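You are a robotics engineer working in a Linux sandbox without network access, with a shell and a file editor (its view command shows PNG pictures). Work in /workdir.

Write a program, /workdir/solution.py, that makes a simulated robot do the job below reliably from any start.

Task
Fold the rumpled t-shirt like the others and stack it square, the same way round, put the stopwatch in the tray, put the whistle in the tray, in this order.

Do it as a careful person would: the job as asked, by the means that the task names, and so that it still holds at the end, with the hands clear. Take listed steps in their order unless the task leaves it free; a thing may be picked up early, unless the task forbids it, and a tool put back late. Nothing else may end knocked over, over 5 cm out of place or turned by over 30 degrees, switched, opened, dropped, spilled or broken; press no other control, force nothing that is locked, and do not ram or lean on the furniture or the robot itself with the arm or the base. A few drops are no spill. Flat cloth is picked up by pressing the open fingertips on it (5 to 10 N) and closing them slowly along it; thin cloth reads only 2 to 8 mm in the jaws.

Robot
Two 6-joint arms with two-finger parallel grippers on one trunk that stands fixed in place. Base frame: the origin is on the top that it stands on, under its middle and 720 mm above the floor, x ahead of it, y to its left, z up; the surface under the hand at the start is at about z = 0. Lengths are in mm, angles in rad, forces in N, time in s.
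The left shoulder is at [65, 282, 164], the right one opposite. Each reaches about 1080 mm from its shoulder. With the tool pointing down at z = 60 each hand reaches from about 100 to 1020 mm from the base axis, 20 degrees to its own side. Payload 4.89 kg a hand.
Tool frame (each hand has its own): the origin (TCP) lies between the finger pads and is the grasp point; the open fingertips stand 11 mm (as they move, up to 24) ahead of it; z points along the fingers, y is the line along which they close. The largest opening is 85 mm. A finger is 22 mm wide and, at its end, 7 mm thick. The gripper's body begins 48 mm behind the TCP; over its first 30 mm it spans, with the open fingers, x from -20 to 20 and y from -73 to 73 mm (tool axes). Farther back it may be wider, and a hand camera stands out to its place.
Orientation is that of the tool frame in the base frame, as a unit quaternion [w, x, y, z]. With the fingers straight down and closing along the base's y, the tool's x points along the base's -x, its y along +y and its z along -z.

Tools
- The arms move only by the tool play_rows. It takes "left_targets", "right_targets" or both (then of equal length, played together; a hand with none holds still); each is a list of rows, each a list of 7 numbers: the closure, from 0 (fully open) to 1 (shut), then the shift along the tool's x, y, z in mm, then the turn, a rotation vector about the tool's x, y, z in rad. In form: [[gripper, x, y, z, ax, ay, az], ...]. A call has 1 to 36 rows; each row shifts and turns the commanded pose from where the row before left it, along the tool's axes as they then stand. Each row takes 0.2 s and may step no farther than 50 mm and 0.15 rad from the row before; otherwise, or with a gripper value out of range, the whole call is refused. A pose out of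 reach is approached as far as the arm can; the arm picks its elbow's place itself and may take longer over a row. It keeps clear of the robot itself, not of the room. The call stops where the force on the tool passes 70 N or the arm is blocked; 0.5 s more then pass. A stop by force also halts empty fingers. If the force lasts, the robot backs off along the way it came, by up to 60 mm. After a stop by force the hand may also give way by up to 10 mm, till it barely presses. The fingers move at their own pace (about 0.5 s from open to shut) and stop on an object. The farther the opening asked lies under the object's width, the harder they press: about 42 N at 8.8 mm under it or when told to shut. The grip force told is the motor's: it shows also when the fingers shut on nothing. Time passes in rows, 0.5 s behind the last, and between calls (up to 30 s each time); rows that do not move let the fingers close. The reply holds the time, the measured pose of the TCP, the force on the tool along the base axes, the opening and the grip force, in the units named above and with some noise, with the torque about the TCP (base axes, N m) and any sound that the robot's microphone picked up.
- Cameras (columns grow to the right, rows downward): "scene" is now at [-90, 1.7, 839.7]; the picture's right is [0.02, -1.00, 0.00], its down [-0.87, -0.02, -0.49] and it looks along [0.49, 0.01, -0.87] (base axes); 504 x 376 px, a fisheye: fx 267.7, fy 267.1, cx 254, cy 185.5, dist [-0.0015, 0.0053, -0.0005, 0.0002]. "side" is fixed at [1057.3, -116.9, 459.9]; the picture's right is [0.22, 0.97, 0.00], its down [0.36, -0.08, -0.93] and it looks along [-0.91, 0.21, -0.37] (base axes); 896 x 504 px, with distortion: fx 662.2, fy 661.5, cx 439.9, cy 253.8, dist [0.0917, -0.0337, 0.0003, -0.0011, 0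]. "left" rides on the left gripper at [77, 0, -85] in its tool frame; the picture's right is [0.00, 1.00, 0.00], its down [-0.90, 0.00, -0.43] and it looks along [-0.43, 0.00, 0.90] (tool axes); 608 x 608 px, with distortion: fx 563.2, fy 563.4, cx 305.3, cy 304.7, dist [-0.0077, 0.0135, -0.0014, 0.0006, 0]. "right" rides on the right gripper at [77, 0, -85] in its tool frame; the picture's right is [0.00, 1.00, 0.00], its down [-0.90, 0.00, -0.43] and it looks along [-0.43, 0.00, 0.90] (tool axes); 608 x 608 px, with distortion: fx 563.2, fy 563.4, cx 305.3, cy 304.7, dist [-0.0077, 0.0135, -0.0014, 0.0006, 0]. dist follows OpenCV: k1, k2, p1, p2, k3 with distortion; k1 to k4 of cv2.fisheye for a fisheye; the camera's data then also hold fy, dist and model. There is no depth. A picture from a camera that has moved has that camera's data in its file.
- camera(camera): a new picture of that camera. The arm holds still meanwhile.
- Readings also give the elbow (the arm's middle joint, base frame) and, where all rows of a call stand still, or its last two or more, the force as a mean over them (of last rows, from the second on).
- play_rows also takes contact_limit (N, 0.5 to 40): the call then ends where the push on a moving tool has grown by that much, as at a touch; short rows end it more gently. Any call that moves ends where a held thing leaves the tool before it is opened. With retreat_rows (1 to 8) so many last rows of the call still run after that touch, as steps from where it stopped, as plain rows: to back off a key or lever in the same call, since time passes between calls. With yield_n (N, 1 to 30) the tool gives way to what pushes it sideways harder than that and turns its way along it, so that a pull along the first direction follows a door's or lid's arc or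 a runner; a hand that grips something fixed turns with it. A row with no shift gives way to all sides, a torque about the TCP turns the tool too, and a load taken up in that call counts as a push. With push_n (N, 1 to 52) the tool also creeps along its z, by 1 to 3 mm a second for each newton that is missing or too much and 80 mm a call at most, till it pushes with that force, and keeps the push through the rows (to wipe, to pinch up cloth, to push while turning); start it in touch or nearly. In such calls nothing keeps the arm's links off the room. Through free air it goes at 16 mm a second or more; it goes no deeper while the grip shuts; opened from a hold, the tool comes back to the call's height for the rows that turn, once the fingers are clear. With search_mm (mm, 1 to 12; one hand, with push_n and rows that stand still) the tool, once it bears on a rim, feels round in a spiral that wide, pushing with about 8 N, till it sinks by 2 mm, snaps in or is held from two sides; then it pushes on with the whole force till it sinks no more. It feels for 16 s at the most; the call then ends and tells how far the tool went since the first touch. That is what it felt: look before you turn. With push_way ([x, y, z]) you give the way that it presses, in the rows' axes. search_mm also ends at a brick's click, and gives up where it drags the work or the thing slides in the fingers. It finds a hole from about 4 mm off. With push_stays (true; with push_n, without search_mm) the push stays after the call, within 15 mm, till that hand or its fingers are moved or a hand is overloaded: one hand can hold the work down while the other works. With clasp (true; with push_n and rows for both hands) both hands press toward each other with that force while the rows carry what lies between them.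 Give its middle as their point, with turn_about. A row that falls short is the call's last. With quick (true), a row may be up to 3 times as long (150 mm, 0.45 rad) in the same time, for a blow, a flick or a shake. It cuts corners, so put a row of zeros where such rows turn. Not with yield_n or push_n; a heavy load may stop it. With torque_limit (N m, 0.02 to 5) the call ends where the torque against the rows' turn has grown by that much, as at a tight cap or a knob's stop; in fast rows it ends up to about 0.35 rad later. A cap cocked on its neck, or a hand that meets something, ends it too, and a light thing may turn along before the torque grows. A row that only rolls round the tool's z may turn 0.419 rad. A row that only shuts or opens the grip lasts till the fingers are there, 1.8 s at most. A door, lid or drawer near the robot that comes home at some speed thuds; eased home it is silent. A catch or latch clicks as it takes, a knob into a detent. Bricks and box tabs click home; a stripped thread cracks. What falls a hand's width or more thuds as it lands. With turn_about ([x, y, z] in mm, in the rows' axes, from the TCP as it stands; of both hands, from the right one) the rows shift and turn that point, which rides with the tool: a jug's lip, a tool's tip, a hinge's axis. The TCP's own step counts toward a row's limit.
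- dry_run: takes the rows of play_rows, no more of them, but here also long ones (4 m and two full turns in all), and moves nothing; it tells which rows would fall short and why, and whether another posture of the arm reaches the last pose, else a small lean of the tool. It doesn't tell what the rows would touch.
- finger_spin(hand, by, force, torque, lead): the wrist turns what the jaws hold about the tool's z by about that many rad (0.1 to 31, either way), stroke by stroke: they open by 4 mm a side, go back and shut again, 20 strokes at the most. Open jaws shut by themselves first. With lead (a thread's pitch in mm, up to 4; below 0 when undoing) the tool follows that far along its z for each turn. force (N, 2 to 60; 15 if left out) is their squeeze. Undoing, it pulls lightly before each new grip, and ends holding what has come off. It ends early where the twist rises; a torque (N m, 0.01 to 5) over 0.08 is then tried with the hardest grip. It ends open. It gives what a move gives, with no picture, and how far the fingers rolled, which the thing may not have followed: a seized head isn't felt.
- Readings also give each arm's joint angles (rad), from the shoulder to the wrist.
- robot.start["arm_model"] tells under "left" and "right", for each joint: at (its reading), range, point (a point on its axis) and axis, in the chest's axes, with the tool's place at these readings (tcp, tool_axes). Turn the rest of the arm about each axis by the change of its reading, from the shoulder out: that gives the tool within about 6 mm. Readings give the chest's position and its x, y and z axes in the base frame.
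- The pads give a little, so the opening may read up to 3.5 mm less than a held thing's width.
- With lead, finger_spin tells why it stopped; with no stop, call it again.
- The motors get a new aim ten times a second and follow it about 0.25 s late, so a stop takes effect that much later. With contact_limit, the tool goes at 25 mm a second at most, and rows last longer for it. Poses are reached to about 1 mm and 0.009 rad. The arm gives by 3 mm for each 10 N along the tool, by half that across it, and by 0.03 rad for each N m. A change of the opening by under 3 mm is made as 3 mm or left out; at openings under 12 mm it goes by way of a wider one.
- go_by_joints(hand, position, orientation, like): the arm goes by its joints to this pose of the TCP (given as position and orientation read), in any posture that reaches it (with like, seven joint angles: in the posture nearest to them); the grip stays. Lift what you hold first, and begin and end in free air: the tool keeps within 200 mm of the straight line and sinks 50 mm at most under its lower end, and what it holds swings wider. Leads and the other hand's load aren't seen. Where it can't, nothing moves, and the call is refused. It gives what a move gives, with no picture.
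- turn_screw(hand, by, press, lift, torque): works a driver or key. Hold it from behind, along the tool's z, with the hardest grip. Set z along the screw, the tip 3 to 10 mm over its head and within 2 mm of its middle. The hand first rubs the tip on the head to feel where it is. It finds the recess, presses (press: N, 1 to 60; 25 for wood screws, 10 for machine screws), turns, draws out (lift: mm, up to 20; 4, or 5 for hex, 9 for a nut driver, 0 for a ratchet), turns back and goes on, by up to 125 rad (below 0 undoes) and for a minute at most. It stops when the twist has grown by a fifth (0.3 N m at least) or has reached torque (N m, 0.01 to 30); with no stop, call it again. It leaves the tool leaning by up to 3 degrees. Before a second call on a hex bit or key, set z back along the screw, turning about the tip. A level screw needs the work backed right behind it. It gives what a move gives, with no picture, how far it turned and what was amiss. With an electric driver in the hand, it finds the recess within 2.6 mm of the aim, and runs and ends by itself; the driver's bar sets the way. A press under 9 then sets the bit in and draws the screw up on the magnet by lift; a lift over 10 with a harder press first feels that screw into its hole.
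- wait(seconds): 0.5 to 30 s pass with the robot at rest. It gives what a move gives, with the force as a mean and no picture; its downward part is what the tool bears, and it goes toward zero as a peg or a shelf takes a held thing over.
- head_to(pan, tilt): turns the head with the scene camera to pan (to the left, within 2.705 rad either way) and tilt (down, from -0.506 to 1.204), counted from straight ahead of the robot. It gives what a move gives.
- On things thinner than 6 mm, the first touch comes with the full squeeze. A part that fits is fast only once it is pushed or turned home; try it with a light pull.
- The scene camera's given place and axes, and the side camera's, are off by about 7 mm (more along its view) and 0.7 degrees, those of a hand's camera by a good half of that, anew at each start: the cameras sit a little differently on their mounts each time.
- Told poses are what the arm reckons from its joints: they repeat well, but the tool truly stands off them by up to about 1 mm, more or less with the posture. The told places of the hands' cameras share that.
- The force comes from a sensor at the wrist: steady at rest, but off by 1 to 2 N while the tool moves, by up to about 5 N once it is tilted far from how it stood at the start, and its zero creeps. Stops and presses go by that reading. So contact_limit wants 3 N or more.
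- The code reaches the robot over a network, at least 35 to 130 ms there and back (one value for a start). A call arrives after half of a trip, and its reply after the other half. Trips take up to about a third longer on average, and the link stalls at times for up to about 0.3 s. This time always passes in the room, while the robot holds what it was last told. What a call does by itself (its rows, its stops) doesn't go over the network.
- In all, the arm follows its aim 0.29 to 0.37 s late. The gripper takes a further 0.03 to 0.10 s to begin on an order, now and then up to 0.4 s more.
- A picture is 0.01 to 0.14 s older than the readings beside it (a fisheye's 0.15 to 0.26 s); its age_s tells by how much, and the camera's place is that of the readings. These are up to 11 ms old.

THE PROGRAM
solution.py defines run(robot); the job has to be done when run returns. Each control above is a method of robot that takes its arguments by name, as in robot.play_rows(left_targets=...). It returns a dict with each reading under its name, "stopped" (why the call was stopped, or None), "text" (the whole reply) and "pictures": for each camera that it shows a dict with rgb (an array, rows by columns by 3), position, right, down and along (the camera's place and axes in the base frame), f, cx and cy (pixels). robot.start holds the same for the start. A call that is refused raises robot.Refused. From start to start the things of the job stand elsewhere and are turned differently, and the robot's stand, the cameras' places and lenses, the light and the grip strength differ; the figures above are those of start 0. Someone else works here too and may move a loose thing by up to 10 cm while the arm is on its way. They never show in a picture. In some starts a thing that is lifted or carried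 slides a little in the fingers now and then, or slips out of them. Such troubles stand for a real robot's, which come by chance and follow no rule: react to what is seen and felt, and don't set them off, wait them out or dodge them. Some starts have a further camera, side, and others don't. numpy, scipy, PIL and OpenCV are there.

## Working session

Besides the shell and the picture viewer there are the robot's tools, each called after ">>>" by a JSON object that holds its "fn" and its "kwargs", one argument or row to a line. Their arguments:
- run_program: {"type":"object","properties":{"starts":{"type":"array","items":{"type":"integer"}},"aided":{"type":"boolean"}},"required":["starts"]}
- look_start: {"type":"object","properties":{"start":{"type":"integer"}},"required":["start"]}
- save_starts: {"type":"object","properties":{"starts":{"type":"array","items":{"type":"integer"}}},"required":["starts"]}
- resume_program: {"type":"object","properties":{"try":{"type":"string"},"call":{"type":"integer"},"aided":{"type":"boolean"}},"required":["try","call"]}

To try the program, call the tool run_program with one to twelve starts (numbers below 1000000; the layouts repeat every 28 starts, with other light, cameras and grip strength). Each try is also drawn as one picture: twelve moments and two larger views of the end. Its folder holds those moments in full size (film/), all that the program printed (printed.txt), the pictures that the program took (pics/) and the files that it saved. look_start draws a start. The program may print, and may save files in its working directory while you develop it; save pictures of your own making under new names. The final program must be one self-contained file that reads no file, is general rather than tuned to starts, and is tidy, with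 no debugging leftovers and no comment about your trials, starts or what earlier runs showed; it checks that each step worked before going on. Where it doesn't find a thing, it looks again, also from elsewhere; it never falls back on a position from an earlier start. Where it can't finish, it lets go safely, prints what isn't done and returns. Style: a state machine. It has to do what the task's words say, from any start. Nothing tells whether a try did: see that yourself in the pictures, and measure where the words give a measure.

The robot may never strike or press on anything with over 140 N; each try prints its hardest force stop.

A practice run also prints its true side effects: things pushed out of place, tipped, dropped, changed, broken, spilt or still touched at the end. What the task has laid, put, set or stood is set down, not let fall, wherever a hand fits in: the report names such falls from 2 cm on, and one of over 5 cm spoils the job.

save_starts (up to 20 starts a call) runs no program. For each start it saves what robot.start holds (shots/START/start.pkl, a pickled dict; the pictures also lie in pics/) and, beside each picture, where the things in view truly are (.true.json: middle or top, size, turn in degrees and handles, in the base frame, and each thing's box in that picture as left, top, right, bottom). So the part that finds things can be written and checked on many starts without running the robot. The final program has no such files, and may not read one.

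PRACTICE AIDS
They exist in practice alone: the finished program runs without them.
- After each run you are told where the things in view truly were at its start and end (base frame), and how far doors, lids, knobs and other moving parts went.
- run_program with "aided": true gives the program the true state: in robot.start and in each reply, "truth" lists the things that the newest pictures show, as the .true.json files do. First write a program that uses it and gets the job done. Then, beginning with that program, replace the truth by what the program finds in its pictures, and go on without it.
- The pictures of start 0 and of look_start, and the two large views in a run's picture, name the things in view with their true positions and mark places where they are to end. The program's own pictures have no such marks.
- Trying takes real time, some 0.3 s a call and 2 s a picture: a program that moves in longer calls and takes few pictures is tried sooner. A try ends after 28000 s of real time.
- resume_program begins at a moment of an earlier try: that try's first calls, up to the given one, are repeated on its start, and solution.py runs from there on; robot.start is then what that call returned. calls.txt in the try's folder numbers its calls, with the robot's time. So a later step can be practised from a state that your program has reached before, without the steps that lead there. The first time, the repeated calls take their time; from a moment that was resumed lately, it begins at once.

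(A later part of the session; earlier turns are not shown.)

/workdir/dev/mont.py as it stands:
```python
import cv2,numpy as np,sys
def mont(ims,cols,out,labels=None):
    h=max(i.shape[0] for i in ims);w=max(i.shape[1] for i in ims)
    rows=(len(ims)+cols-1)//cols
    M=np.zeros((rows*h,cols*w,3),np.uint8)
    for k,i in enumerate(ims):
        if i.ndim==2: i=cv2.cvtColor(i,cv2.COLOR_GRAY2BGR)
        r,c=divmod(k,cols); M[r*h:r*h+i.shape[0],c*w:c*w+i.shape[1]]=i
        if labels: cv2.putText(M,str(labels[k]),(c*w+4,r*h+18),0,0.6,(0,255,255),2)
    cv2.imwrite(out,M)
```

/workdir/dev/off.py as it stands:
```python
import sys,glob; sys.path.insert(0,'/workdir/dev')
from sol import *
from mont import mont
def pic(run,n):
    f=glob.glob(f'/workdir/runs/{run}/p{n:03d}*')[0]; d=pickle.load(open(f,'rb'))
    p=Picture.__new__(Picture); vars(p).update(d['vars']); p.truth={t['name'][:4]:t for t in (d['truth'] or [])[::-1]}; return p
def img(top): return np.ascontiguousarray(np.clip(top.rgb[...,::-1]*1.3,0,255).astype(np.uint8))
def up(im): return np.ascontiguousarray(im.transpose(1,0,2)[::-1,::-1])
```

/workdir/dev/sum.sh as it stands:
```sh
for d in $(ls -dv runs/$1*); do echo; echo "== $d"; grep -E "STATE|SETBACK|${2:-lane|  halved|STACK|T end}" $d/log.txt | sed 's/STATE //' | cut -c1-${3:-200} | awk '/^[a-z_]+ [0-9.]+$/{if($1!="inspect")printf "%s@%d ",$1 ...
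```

>>> {"fn": "run_program", "kwargs": {
  "starts": [1,4,5,7,8,12,19,21],
  "aided": true
}}

```text
start 1: the program ran to its end; ended at 153 s after 66 calls; force stops 0; side effects: none; picture: runs/021_start1/film.png
truly, at the start (base frame, mm): rumpled team t-shirt middle [348.0, -226.0, 26.0], its own corners (two of the hem, then the upper outer ends) [[407.0, -215.0, 6.0], [371.0, -255.0, 2.0], [345.0, -191.0, 1.0], [319.0, -369.0, 7.0]], the middle of its top edge [301.0, -255.0, 2.0], 20% lying open; stopwatch middle [106.0, -36.0, 10.0], turned -33.0 degrees; match tray top [220.0, 288.0, 4.0], turned 127.0 degrees; whistle middle [433.0, 413.0, 9.0], turned 94.0 degrees; folded team t-shirt middle [493.0, 157.0, 31.0], turned 91.0 degrees; folded team t-shirt middle [484.0, 152.0, 10.0], turned 89.0 degrees
truly, at the end (base frame, mm): rumpled team t-shirt middle [501.0, 155.0, 55.0], its own corners (two of the hem, then the upper outer ends) [[358.0, 98.0, 40.0], [384.0, 198.0, 43.0], [491.0, 143.0, 54.0], [487.0, 174.0, 42.0]], the middle of its top edge [394.0, 142.0, 47.0], 29% lying open; stopwatch middle [106.0, -36.0, 10.0], turned -33.0 degrees; match tray top [220.0, 288.0, 4.0], turned 127.0 degrees; whistle middle [433.0, 413.0, 9.0], turned 94.0 degrees; folded team t-shirt middle [493.0, 157.0, 31.0], turned 91.0 degrees; folded team t-shirt middle [484.0, 152.0, 10.0], turned 89.0 degrees; tray middle [220.0, 288.0, 15.0], turned 127.0 degrees
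Not done: the stopwatch isn't in the tray
Not done: the whistle isn't in the tray

start 4: the program ran to its end; ended at 294 s after 130 calls; force stops 0; side effects: none; picture: runs/021_start4/film.png
truly, at the start (base frame, mm): rumpled team t-shirt middle [399.0, -212.0, 26.0], its own corners (two of the hem, then the upper outer ends) [[441.0, -169.0, 6.0], [435.0, -222.0, 2.0], [377.0, -185.0, 1.0], [458.0, -345.0, 7.0]], the middle of its top edge [378.0, -263.0, 2.0], 20% lying open; stopwatch middle [76.0, -72.0, 10.0], turned -165.0 degrees; match tray top [197.0, 176.0, 4.0], turned -1.0 degrees; whistle middle [231.0, 317.0, 9.0], turned 79.0 degrees; folded team t-shirt middle [475.0, 177.0, 31.0], turned 106.0 degrees; folded team t-shirt middle [465.0, 164.0, 10.0], turned 104.0 degrees; tray middle [197.0, 176.0, 15.0], turned -1.0 degrees
truly, at the end (base frame, mm): rumpled team t-shirt middle [519.0, -284.0, 6.0], its own corners (two of the hem, then the upper outer ends) [[628.0, -576.0, 11.0], [446.0, -338.0, 2.0], [650.0, -19.0, 5.0], [293.0, -398.0, 3.0]], the middle of its top edge [402.0, -135.0, 2.0], 68% lying open; stopwatch middle [76.0, -72.0, 10.0], turned -165.0 degrees; match tray top [197.0, 176.0, 4.0], turned -1.0 degrees; whistle middle [231.0, 317.0, 9.0], turned 79.0 degrees; folded team t-shirt middle [475.0, 177.0, 31.0], turned 106.0 degrees; folded team t-shirt middle [465.0, 164.0, 10.0], turned 104.0 degrees; tray middle [197.0, 176.0, 15.0], turned -1.0 degrees
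Not done: the t-shirt isn't neatly on its pile
Not done: the stopwatch isn't in the tray
Not done: the whistle isn't in the tray

start 5: the program ran to its end; ended at 321 s after 128 calls; force stops 0; side effects: none; picture: runs/021_start5/film.png
truly, at the start (base frame, mm): rumpled team t-shirt middle [355.0, -300.0, 26.0], its own corners (two of the hem, then the upper outer ends) [[404.0, -267.0, 6.0], [388.0, -318.0, 2.0], [338.0, -269.0, 1.0], [385.0, -443.0, 7.0]], the middle of its top edge [323.0, -346.0, 2.0], 20% lying open; stopwatch middle [248.0, 47.0, 10.0], turned 105.0 degrees; match tray top [208.0, 265.0, 4.0], turned 180.0 degrees; whistle middle [189.0, 383.0, 9.0], turned 165.0 degrees; folded team t-shirt middle [527.0, 107.0, 31.0], turned 88.0 degrees; folded team t-shirt middle [518.0, 106.0, 10.0], turned 85.0 degrees
truly, at the end (base frame, mm): rumpled team t-shirt middle [485.0, -319.0, 7.0], its own corners (two of the hem, then the upper outer ends) [[600.0, -614.0, 15.0], [408.0, -359.0, 12.0], [620.0, -56.0, 6.0], [256.0, -433.0, 2.0]], the middle of its top edge [376.0, -172.0, 2.0], 65% lying open; stopwatch middle [248.0, 47.0, 10.0], turned 105.0 degrees; match tray top [208.0, 265.0, 4.0], turned 180.0 degrees; whistle middle [189.0, 383.0, 9.0], turned 165.0 degrees; folded team t-shirt middle [527.0, 107.0, 31.0], turned 88.0 degrees; folded team t-shirt middle [518.0, 106.0, 10.0], turned 85.0 degrees; tray middle [208.0, 265.0, 15.0], turned 180.0 degrees
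Setback in hang_out: the shirt didn't hang by a corner
Not done: the t-shirt isn't neatly on its pile
Not done: the stopwatch isn't in the tray
Not done: the whistle isn't in the tray

start 7: the program ran to its end; ended at 290 s after 114 calls; force stops 0; side effects: none; picture: runs/021_start7/film.png
truly, at the start (base frame, mm): rumpled team t-shirt middle [389.0, 18.0, 26.0], its own corners (two of the hem, then the upper outer ends) [[432.0, 59.0, 6.0], [424.0, 6.0, 2.0], [368.0, 46.0, 1.0], [442.0, -118.0, 7.0]], the middle of its top edge [365.0, -32.0, 2.0], 21% lying open; stopwatch middle [235.0, 397.0, 10.0], turned -121.0 degrees; match tray top [226.0, 622.0, 4.0], turned 19.0 degrees; whistle middle [480.0, 640.0, 9.0], turned 28.0 degrees; tray middle [226.0, 622.0, 15.0], turned 19.0 degrees
truly, at the end (base frame, mm): rumpled team t-shirt middle [512.0, 377.0, 55.0], its own corners (two of the hem, then the upper outer ends) [[385.0, 367.0, 51.0], [409.0, 465.0, 43.0], [519.0, 362.0, 42.0], [512.0, 389.0, 54.0]], the middle of its top edge [432.0, 425.0, 60.0], 31% lying open; stopwatch middle [235.0, 397.0, 10.0], turned -121.0 degrees; match tray top [226.0, 622.0, 4.0], turned 19.0 degrees; whistle middle [480.0, 640.0, 9.0], turned 28.0 degrees; folded team t-shirt middle [495.0, 384.0, 31.0], turned 67.0 degrees; folded team t-shirt middle [485.0, 380.0, 10.0], turned 64.0 degrees
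Not done: the stopwatch isn't in the tray
Not done: the whistle isn't in the tray

start 8: the program ran to its end; ended at 331 s after 146 calls; force stops 0; side effects: none; picture: runs/021_start8/film.png
truly, at the start (base frame, mm): rumpled team t-shirt middle [429.0, -142.0, 26.0], its own corners (two of the hem, then the upper outer ends) [[482.0, -115.0, 6.0], [459.0, -164.0, 2.0], [416.0, -110.0, 1.0], [441.0, -288.0, 7.0]], the middle of its top edge [392.0, -184.0, 2.0], 20% lying open; stopwatch middle [207.0, 412.0, 10.0], turned -94.0 degrees; match tray top [220.0, 114.0, 4.0], turned 24.0 degrees; whistle middle [359.0, 460.0, 9.0], turned -14.0 degrees; folded team t-shirt middle [524.0, 279.0, 31.0], turned 96.0 degrees; tray middle [220.0, 114.0, 15.0], turned 24.0 degrees; folded team t-shirt middle [511.0, 270.0, 10.0], turned 94.0 degrees
truly, at the end (base frame, mm): rumpled team t-shirt middle [536.0, -301.0, 7.0], its own corners (two of the hem, then the upper outer ends) [[472.0, -249.0, 6.0], [654.0, -37.0, 3.0], [333.0, -165.0, 13.0], [646.0, -585.0, 15.0]], the middle of its top edge [408.0, -432.0, 2.0], 64% lying open; stopwatch middle [207.0, 412.0, 10.0], turned -94.0 degrees; match tray top [220.0, 114.0, 4.0], turned 24.0 degrees; whistle middle [359.0, 460.0, 9.0], turned -14.0 degrees; folded team t-shirt middle [524.0, 279.0, 31.0], turned 96.0 degrees; folded team t-shirt middle [511.0, 270.0, 10.0], turned 94.0 degrees; tray middle [220.0, 114.0, 15.0], turned 24.0 degrees
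Not done: the t-shirt isn't neatly on its pile
Not done: the stopwatch isn't in the tray
Not done: the whistle isn't in the tray

start 12: the program ran to its end; ended at 296 s after 128 calls; force stops 0; side effects: none; picture: runs/021_start12/film.png
truly, at the start (base frame, mm): rumpled team t-shirt middle [354.0, -302.0, 26.0], its own corners (two of the hem, then the upper outer ends) [[409.0, -279.0, 6.0], [383.0, -326.0, 2.0], [345.0, -269.0, 1.0], [355.0, -448.0, 7.0]], the middle of its top edge [314.0, -340.0, 2.0], 20% lying open; stopwatch middle [235.0, -83.0, 10.0], turned 60.0 degrees; match tray top [235.0, 335.0, 4.0], turned 76.0 degrees; whistle middle [399.0, 381.0, 9.0], turned 39.0 degrees; folded team t-shirt middle [504.0, 125.0, 31.0], turned 98.0 degrees; folded team t-shirt middle [492.0, 114.0, 10.0], turned 96.0 degrees; tray middle [235.0, 335.0, 15.0], turned 76.0 degrees
truly, at the end (base frame, mm): rumpled team t-shirt middle [552.0, -469.0, 6.0], its own corners (two of the hem, then the upper outer ends) [[467.0, -529.0, 14.0], [656.0, -738.0, 23.0], [345.0, -594.0, 1.0], [625.0, -197.0, 24.0]], the middle of its top edge [421.0, -329.0, 2.0], 65% lying open; stopwatch middle [235.0, -83.0, 10.0], turned 60.0 degrees; match tray top [235.0, 335.0, 4.0], turned 76.0 degrees; whistle middle [399.0, 381.0, 9.0], turned 39.0 degrees; folded team t-shirt middle [504.0, 125.0, 31.0], turned 98.0 degrees; folded team t-shirt middle [492.0, 114.0, 10.0], turned 96.0 degrees; tray middle [235.0, 335.0, 15.0], turned 76.0 degrees
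Not done: the t-shirt isn't neatly on its pile
Not done: the stopwatch isn't in the tray
Not done: the whistle isn't in the tray

start 19: the program ran to its end; ended at 294 s after 118 calls; force stops 1, the hardest at 70 N; side effects: none; picture: runs/021_start19/film.png
truly, at the start (base frame, mm): rumpled team t-shirt middle [290.0, -205.0, 26.0], its own corners (two of the hem, then the upper outer ends) [[331.0, -163.0, 6.0], [325.0, -216.0, 2.0], [268.0, -178.0, 1.0], [347.0, -340.0, 7.0]], the middle of its top edge [267.0, -256.0, 2.0], 20% lying open; stopwatch middle [300.0, 15.0, 10.0], turned -154.0 degrees; match tray top [246.0, 290.0, 4.0], turned 88.0 degrees; whistle middle [298.0, 425.0, 9.0], turned -4.0 degrees
truly, at the end (base frame, mm): rumpled team t-shirt middle [541.0, 242.0, 54.0], its own corners (two of the hem, then the upper outer ends) [[435.0, 192.0, 44.0], [436.0, 257.0, 43.0], [538.0, 212.0, 42.0], [528.0, 250.0, 46.0]], the middle of its top edge [439.0, 251.0, 51.0], 28% lying open; stopwatch middle [300.0, 15.0, 10.0], turned -154.0 degrees; match tray top [246.0, 290.0, 4.0], turned 88.0 degrees; whistle middle [298.0, 425.0, 9.0], turned -4.0 degrees; folded team t-shirt middle [518.0, 241.0, 31.0], turned 89.0 degrees; folded team t-shirt middle [509.0, 239.0, 10.0], turned 87.0 degrees; tray middle [246.0, 290.0, 15.0], turned 88.0 degrees
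Setback in hang_out: stopped in row 3 (right hand): the force on the tool passed its limit at 70 N (the readings are from after the stop); the commanded pose is now the measured one
Not done: the t-shirt isn't neatly on its pile
Not done: the stopwatch isn't in the tray
Not done: the whistle isn't in the tray

start 21: the program ran to its end; ended at 328 s after 140 calls; force stops 0; side effects: none; picture: runs/021_start21/film.png
truly, at the start (base frame, mm): rumpled team t-shirt middle [399.0, -196.0, 26.0], its own corners (two of the hem, then the upper outer ends) [[453.0, -171.0, 6.0], [429.0, -219.0, 2.0], [388.0, -163.0, 1.0], [407.0, -342.0, 7.0]], the middle of its top edge [361.0, -236.0, 2.0], 20% lying open; stopwatch middle [119.0, 62.0, 10.0], turned 70.0 degrees; match tray top [208.0, 227.0, 4.0], turned 4.0 degrees; whistle middle [340.0, 378.0, 9.0], turned -169.0 degrees; folded team t-shirt middle [499.0, 71.0, 31.0], turned 99.0 degrees; folded team t-shirt middle [488.0, 59.0, 10.0], turned 96.0 degrees
truly, at the end (base frame, mm): rumpled team t-shirt middle [522.0, -414.0, 5.0], its own corners (two of the hem, then the upper outer ends) [[631.0, -116.0, 6.0], [439.0, -360.0, 2.0], [631.0, -689.0, 28.0], [304.0, -285.0, 2.0]], the middle of its top edge [398.0, -551.0, 2.0], 68% lying open; stopwatch middle [119.0, 62.0, 10.0], turned 70.0 degrees; match tray top [208.0, 227.0, 4.0], turned 4.0 degrees; whistle middle [340.0, 378.0, 9.0], turned -169.0 degrees; folded team t-shirt middle [499.0, 71.0, 31.0], turned 99.0 degrees; folded team t-shirt middle [488.0, 59.0, 10.0], turned 96.0 degrees; tray middle [208.0, 227.0, 15.0], turned 4.0 degrees
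Not done: the t-shirt isn't neatly on its pile
Not done: the stopwatch isn't in the tray
Not done: the whistle isn't in the tray
```

```bash
cd /workdir; sh dev/sum.sh 021; python3 dev/st.py 021 side
```

```text
== runs/021_start1
survey@0   lane -250.0 edge 699.0 {'hu': 168, 'hem': 3, 'fold': 106, 'j': 20}
hang_out@6 spread@63 halve@91   halved [11.0, 6.0, 6.0, 9.0, 19.0] [246.0, 251.0, 255.0, 252.0, 250.0] collar 0.97 creases 0.05
stack@114 check_stack@146   T end hem apart 103.37 [[358, 98, 40], [384, 198, 43], [491, 143, 54], [487, 174, 42]] [394.0, 142.0, 47.0] 81.0 [[616.0, 247.0, 67.0], [377.0, 262.0, 52.0], [360.0, 51.0, 43.0], [611.0, 61.0, 58.0]
  STACK [-129.12, -108.12] [126.41, 107.84] logo [25.91, -10.15] 3.16 fill 0.91 creases 0.02
look_over@150 
== runs/021_start4
survey@0   lane -247.74 edge 684.0 {'hu': 168, 'hem': 3, 'fold': 106, 'j': 12}
hang_out@6 spread@62 halve@98   halved [40.0, 25.0, 15.0, 9.0, 10.0] [261.0, 260.0, 256.0, 250.0, 241.0] collar 0.79 creases 0.05
spread@120 spread@152 spread@179 spread@211 hang_out@243 spread@291 
== runs/021_start5
survey@0   lane -298.88 edge 660.0 {'hu': 168, 'hem': 3, 'fold': 106, 'j': 20}
hang_out@9 SETBACK the shirt didn't hang by a corner
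hang_out@47 spread@108 spread@137 spread@168 spread@199 spread@228 hang_out@258 spread@318 
== runs/021_start7
survey@0   lane -35.35 edge 696.0 {'hu': 168, 'hem': 3, 'fold': 106, 'j': 20}
hang_out@8 spread@60 halve@94   halved [24.0, 17.0, 11.0, 13.0, 26.0] [261.0, 260.0, 256.0, 252.0, 245.0] collar 0.87 creases 0.03
spread@119 spread@147 spread@181 halve@219   halved [10.0, 5.0, 3.0, -1.0, 8.0] [233.0, 236.0, 236.0, 232.0, 227.0] collar 1.0 creases 0.03
stack@243 check_stack@284   T end hem apart 101.21 [[385, 367, 51], [409, 465, 43], [519, 362, 42], [512, 389, 54]] [432.0, 425.0, 60.0] 93.0 [[647.0, 421.0, 82.0], [424.0, 528.0, 38.0], [338.0, 347.0, 40.0], [558.0, 246.0, 68
  STACK [-129.04, -114.16] [133.33, 116.49] logo [42.06, 1.05] -0.92 fill 0.89 creases 0.03
look_over@287 
== runs/021_start8
survey@0   lane -266.0 edge 702.0 {'hu': 155, 'hem': 3, 'fold': 106, 'j': 12}
hang_out@8 spread@60 halve@99   halved [31.0, 15.0, 6.0, 2.0, 17.0] [258.0, 262.0, 257.0, 243.0, 227.0] collar 0.95 creases 0.04
spread@123 spread@158 spread@185 halve@217   halved [-4.0, -8.0, 1.0, 12.0, 40.0] [228.0, 236.0, 245.0, 246.0, 242.0] collar 1.0 creases 0.03
spread@243   halved [77.0, 64.0, 42.0, 29.0, 32.0] [230.0, 274.0, 305.0, 305.0, 219.0] collar 0.1 creases 0.05
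hang_out@273 spread@328 
== runs/021_start12
survey@0   lane -404.0 edge 699.0 {'hu': 155, 'hem': 3, 'fold': 106, 'j': 12}
hang_out@6 spread@59 spread@89 halve@121   halved [19.0, 0.0, 1.0, 7.0, 24.0] [224.0, 233.0, 214.0, 236.0, 231.0] collar 1.0 creases 0.04
spread@144 spread@173 spread@201 hang_out@233 spread@291 
== runs/021_start19
survey@0   lane -314.0 edge 669.0 {'hu': 168, 'hem': 3, 'fold': 106, 'j': 12}
hang_out@8 SETBACK stopped in row 3 (right hand): the force on the tool passed its limit at 70 N (the readings are from after the stop); the commanded pose is now the measured one
hang_out@19 spread@83 spread@112 spread@146 halve@176   halved [9.0, -2.0, 4.0, -1.0, 7.0] [232.0, 237.0, 237.0, 234.0, 228.0] collar 1.0 creases 0.08
spread@199 halve@228   halved [32.0, 14.0, 9.0, 11.0, 30.0] [247.0, 251.0, 252.0, 250.0, 247.0] collar 0.95 creases 0.07
stack@251 check_stack@288   T end hem apart 65.02 [[435, 192, 44], [436, 257, 43], [538, 212, 42], [528, 250, 46]] [439.0, 251.0, 51.0] 84.0 [[659.0, 336.0, 70.0], [416.0, 340.0, 43.0], [406.0, 142.0, 58.0], [636.0, 144.0, 61.
  STACK [-114.0, -118.0] [144.0, 102.0] logo [35.0, 3.0] -4.07 fill 0.9 creases 0.05
look_over@291 
== runs/021_start21
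survey@0   lane -340.98 edge 678.0 {'hu': 155, 'hem': 3, 'fold': 106, 'j': 20}
hang_out@6 spread@64 spread@95 spread@130 halve@158   halved [18.0, 8.0, 3.0, -3.0, 5.0] [229.0, 230.0, 230.0, 230.0, 220.0] collar 1.0 creases 0.08
spread@181 halve@212   halved [35.0, 17.0, 2.0, 0.0, 15.0] [266.0, 266.0, 261.0, 251.0, 235.0] collar 0.92 creases 0.06
spread@240 hang_out@270 spread@325 
```

View /workdir/v/a.png

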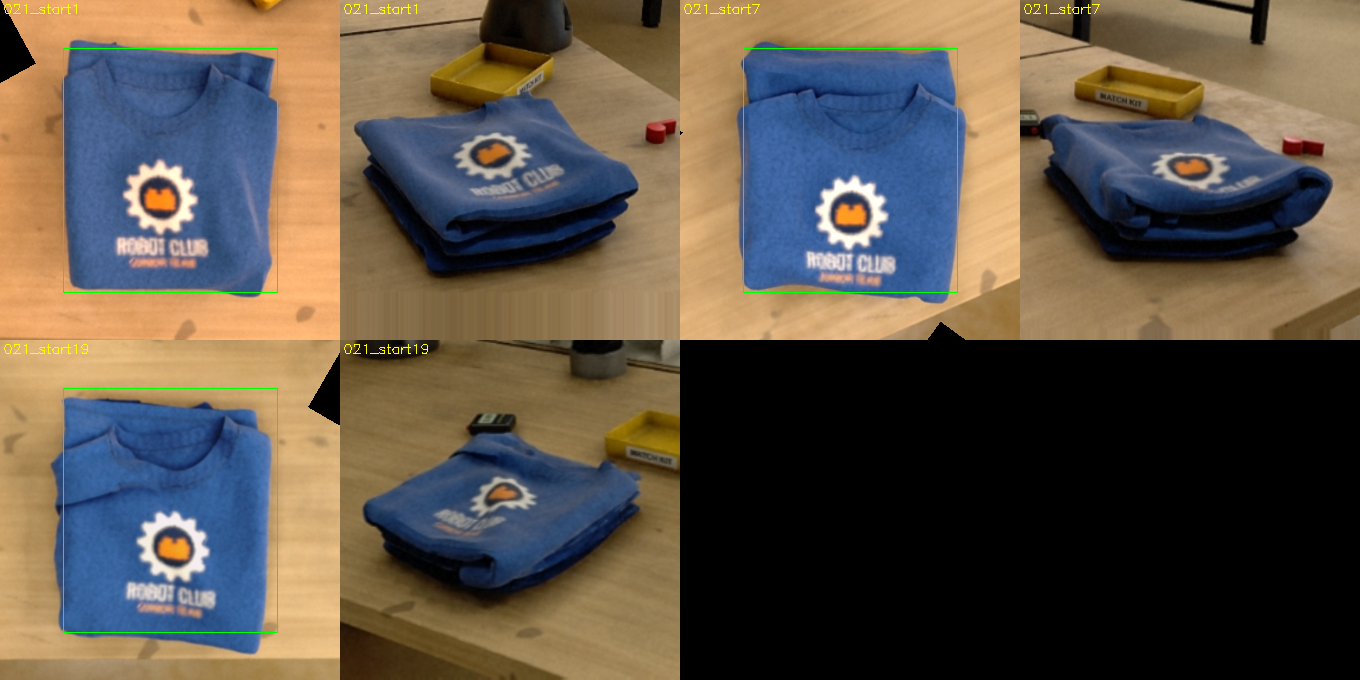

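```bash
cd /workdir && python3 dev/v.py 021 'd00[8-9]*,d0[12]*' 205 4,5,8,12,19,21; grep -h -A9 "STATE halve" runs/021_start{4,12,21}/log.txt | grep -E "plan|rows (1|2)[0-9]" | cut -c1-170 | head -24
```

```text
49
  plan (('right', 1), ('left', 0)) spare 19.45 cost 3.05
  rows 15 t 111.1 | l [329.0, -79.0, 475.0] [0.6, -0.2, -0.8] 2.4 | r [329.0, -416.0, 476.0] [0.9, -0.4, -0.3] 3.6
  rows 21 t 115.9 | l [397.0, -79.0, 38.0] [1.2, -0.7, 0.0] 2.4 | r [396.0, -417.0, 40.0] [0.4, -0.3, 0.4] 3.6
  plan (('right', 0), ('left', 0)) spare 18.84 cost 1.85
  rows 14 t 126.8 | l [300.0, -227.0, 82.0] [0.7, 0.2, 0.3] 36.3 | r [290.0, -536.0, 83.0] [0.4, 0.0, 0.7] 36.3
  rows 16 t 135.3 | l [334.0, -241.0, 482.0] [-0.2, -0.7, -0.7] 2.7 | r [335.0, -560.0, 480.0] [-0.6, 1.7, -0.7] 2.7
  rows 21 t 140.2 | l [396.0, -248.0, 38.0] [0.4, -0.4, 0.0] 2.7 | r [396.0, -560.0, 37.0] [0.4, 1.2, 0.3] 2.7
  plan (('right', 1), ('left', 0)) spare 24.41 cost 1.84
  rows 14 t 163.5 | l [268.0, -181.0, 83.0] [0.4, 0.0, 1.7] 36.0 | r [269.0, -503.0, 85.0] [1.1, -0.8, -0.5] 36.5
  rows 15 t 172.6 | l [326.0, -179.0, 479.0] [0.3, 0.0, 0.8] 3.1 | r [327.0, -502.0, 479.0] [0.1, 0.8, -0.6] 2.4
  rows 21 t 177.6 | l [390.0, -180.0, 38.0] [1.0, 0.4, 0.8] 3.1 | r [391.0, -502.0, 38.0] [0.9, 0.6, 0.3] 2.4
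  plan (('right', 1), ('left', 0)) spare 11.73 cost 4.92
  rows 12 t 217.2 | l [250.0, -176.0, 82.0] [1.2, 0.2, -0.1] 36.5 | r [247.0, -486.0, 84.0] [1.2, -0.8, -0.3] 36.0
  rows 16 t 231.2 | l [325.0, -188.0, 474.0] [-0.6, -1.4, -0.3] 4.1 | r [327.0, -493.0, 474.0] [-0.1, 1.6, -0.5] 3.1
  rows 21 t 236.1 | l [395.0, -189.0, 38.0] [0.9, -1.2, 1.2] 4.1 | r [396.0, -494.0, 38.0] [0.5, 1.6, 0.3] 3.1
```

View /workdir/v/a.png

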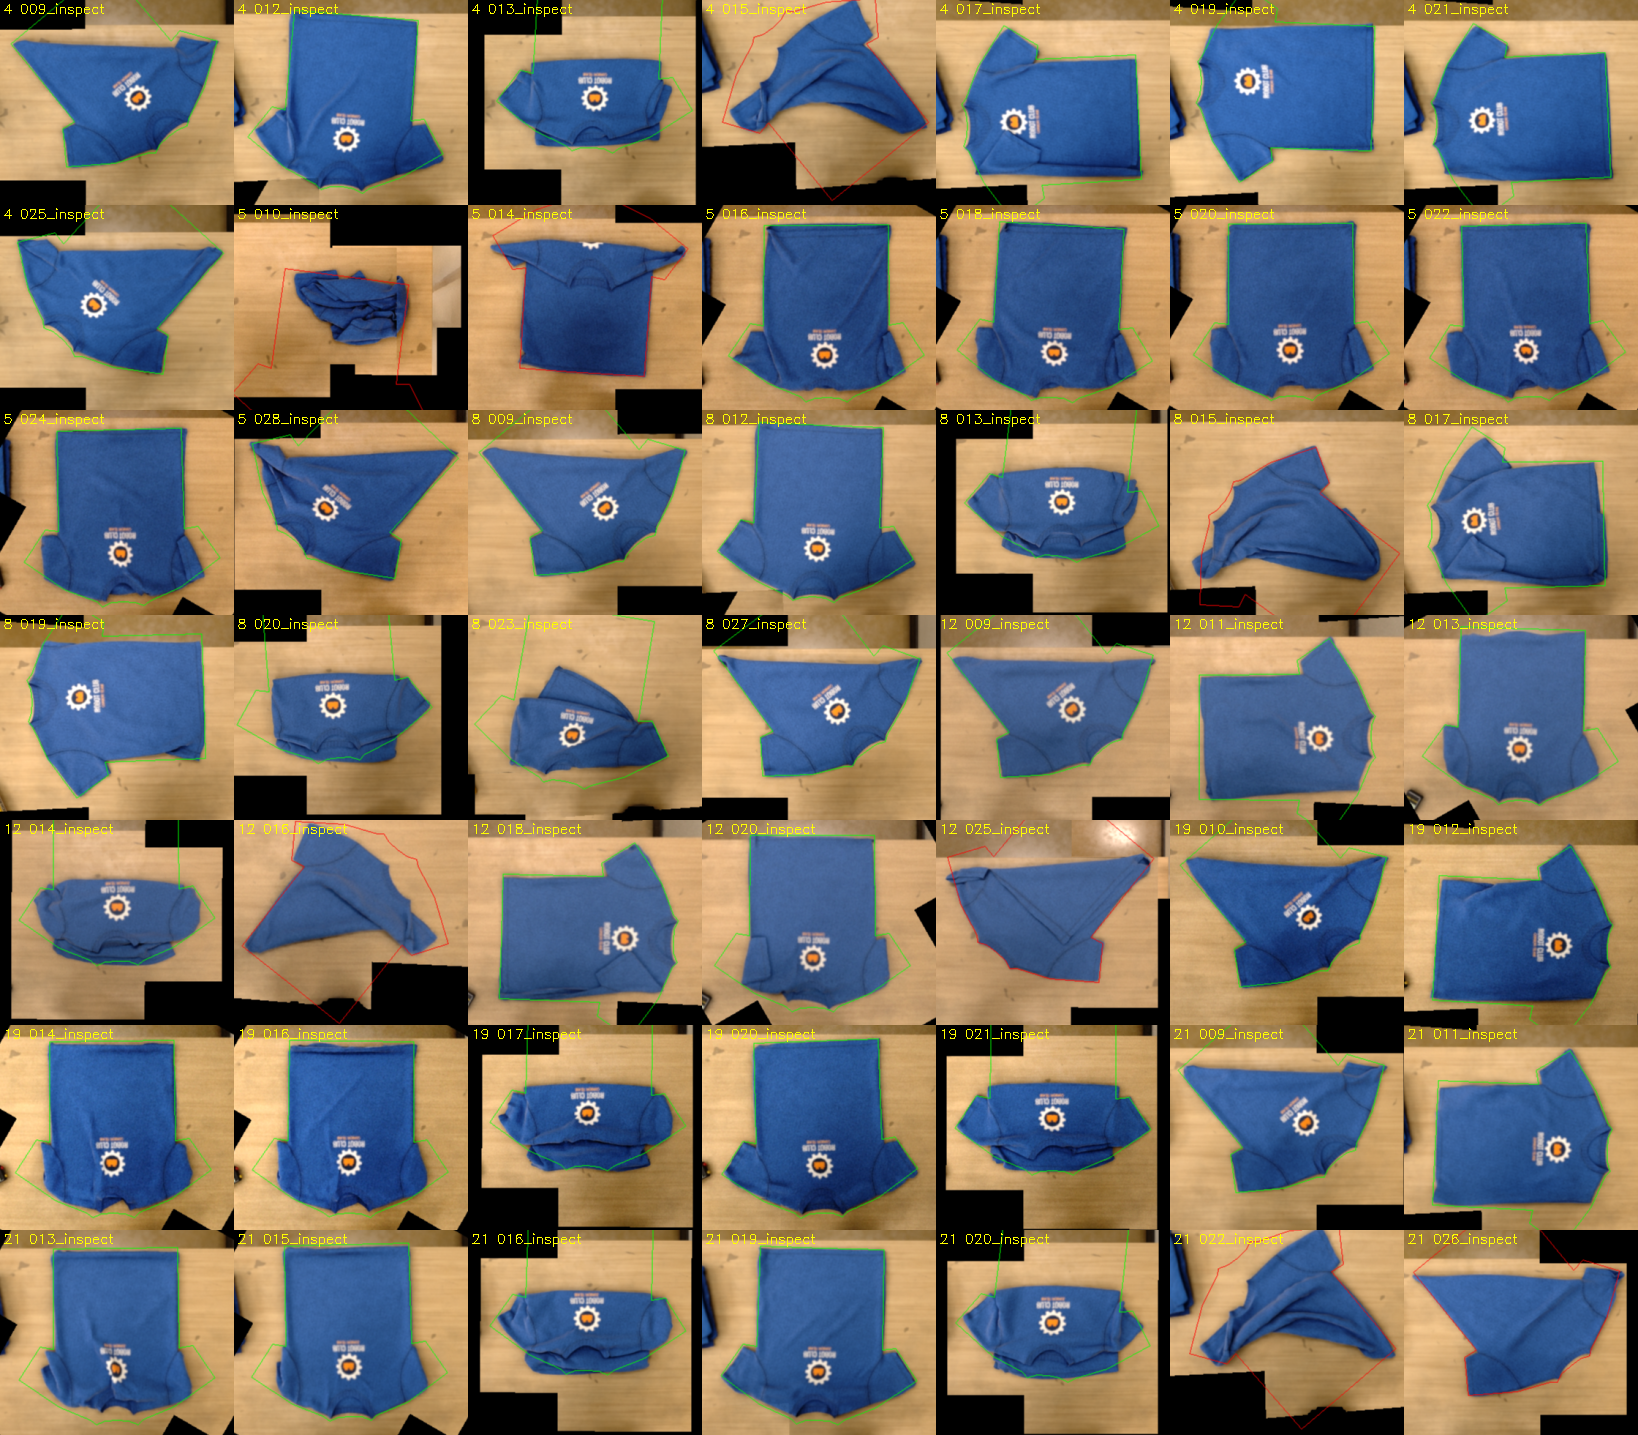

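```bash
cd /workdir && grep -m1 -A12 "STATE hang_out" runs/021_start19/log.txt | cut -c1-170; grep -m1 -A12 "STATE hang_out" runs/021_start5/log.txt | cut -c1-190;  grep -h -A12 "STATE stack" runs/021_start{1,7,19}/log.txt | grep -A5 "stack from" | cut -c1-170
```

```text
STATE hang_out 8.6
  plan (('right', 1),) spare 32.13 cost 2.34
  rows 12 t 12.2 | l [532.0, 223.0, 334.0] [0.2, 0.9, -0.4] 85.3 | r [349.0, -326.0, 101.0] [-0.1, -0.1, 0.2] 69.9
  rows 5 t 13.9 | r [348.0, -326.0, 16.0] [-0.1, 0.1, 0.3] 69.9
  rows 1 t 14.8 | r [349.0, -326.0, 16.0] [-1.4, 0.1, 6.3] 70.8
  rows 8 t 16.1 | r [349.0, -326.0, 24.0] [0.9, -0.1, 2.8] 28.1
  TROUBLE stopped in row 3 (right hand): the force on the tool passed its limit at 70 N (the readings are from after the stop); the commanded pose is now the measured one
SETBACK stopped in row 3 (right hand): the force on the tool passed its limit at 70 N (the readings are from after the stop); the commanded pose is now the measured one
  rows 5 t 17.8 | r [349.0, -325.0, 123.0] [-0.3, 0.0, 0.0] 48.1
STATE inspect 17.8
  rows 4 t 19.4 | l [532.0, 223.0, 334.0] [0.5, 0.4, -0.3] 85.3 | r [314.0, -236.0, 252.0] [0.3, -0.6, -1.0] 84.7
  picture 6 right
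  SHIRT area 35824 box [298.24, -205.4] 236.09 221.43 match 0.18 logo False [308.35, -393.97] 135.08 ([267.0, -256.0, 2.0], 80.0, 0.2)
STATE hang_out 9.0
  plan (('right', 1),) spare 32.16 cost 2.37
  rows 7 t 11.9 | l [257.0, 736.0, 279.0] [-0.1, -0.1, -0.5] 85.2 | r [315.0, -183.0, 101.0] [0.1, -0.5, 0.6] 69.9
  rows 5 t 13.6 | r [316.0, -183.0, 16.0] [-0.4, 0.3, 1.9] 70.5
  rows 1 t 14.5 | r [316.0, -183.0, 16.0] [-0.7, -0.1, 7.1] 70.5
  rows 8 t 22.0 | r [316.0, -182.0, 25.0] [0.4, -0.1, 0.2] 2.9
  rows 18 t 26.3 | r [450.0, -95.0, 704.0] [1.4, 0.2, -0.6] 2.9
  picture 7 side
  rows 24 t 32.0 | r [456.0, -624.0, 194.0] [0.7, 0.4, 0.4] 2.9
  rows 26 t 38.1 | l [460.0, -123.0, 331.0] [0.4, -0.6, -1.2] 85.2 | r [455.0, -624.0, 194.0] [0.5, -0.1, 0.4] 2.9
  picture 8 left
  T tail hem apart 196.15 [[498, -433, 18], [443, -618, 53], [430, -595, 38], [531, -422, 3]] [384.0, -552.0, 5.0] 214.0 [[552.0, -596.0, 13.0], [531.0, -422.0, 3.0], [363.0, -540.0, 7.0], [
  rows 6 t 40.2 | r [455.0, -664.0, 45.0] [0.3, 0.8, 2.2] 2.9
  stack from [[365.0, -148.11, 0.0], [545.0, -149.22, 0.0]]
  rows 12 t 122.7 | l [550.0, -150.0, 84.0] [0.9, -0.6, -0.1] 42.1 | r [360.0, -148.0, 84.0] [0.6, 0.1, 0.1] 42.1
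  rows 4 t 124.2 | l [550.0, -150.0, 27.0] [-0.7, 0.0, 7.9] 42.5 | r [360.0, -148.0, 26.0] [-1.0, 0.1, 6.5] 42.1
  rows 8 t 132.1 | l [551.0, -150.0, 29.0] [0.7, -0.8, 2.7] 5.8 | r [359.0, -148.0, 29.0] [0.5, 0.6, 0.4] 4.0
  rows 27 t 138.2 | l [602.0, 228.0, 450.0] [0.5, -0.4, -0.4] 3.2 | r [412.0, 218.0, 450.0] [0.6, 0.0, -0.5] 3.6
  picture 14 side
--
  stack from [[524.16, -148.26, 0.0], [361.2, -144.64, 0.0]]
  routes [-11.0, 2.0] 52
  rows 52 t 257.2 | l [358.0, -145.0, 85.0] [0.4, -0.2, 0.4] 41.5 | r [526.0, -99.0, 259.0] [0.3, 0.1, 0.3] 42.5
  rows 52 t 261.1 | l [358.0, -145.0, 85.0] [0.4, -0.2, 0.3] 41.5 | r [530.0, -148.0, 84.0] [-0.1, -0.2, 0.5] 42.5
  rows 4 t 262.7 | l [358.0, -145.0, 27.0] [-0.5, -0.3, 5.0] 42.2 | r [530.0, -148.0, 27.0] [-3.2, 0.1, 9.7] 42.5
  rows 8 t 270.4 | l [358.0, -145.0, 31.0] [1.0, 0.2, 2.1] 8.2 | r [531.0, -148.0, 30.0] [-0.5, -0.1, 3.7] 8.8
--
  stack from [[525.58, -425.03, 0.0], [348.58, -423.86, 0.0]]
  routes [-18.0, 0.0] 17
  rows 17 t 261.2 | l [350.0, -424.0, 82.0] [-0.3, -0.1, 0.5] 42.3 | r [538.0, -426.0, 83.0] [0.5, -1.2, -0.3] 42.3
  rows 4 t 262.8 | l [349.0, -424.0, 25.0] [-0.9, 0.2, 6.1] 42.9 | r [538.0, -426.0, 28.0] [-2.6, -0.8, 14.5] 42.9
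  rows 1 t 263.6 | l [349.0, -424.0, 25.0] [-1.3, -0.2, 8.4] 42.9 | r [538.0, -426.0, 28.0] [-1.6, -0.9, 10.4] 42.9
  rows 1 t 264.6 | l [349.0, -424.0, 25.0] [-1.2, -0.1, 8.1] 42.9 | r [538.0, -426.0, 28.0] [-1.2, -1.1, 7.4] 42.9
```

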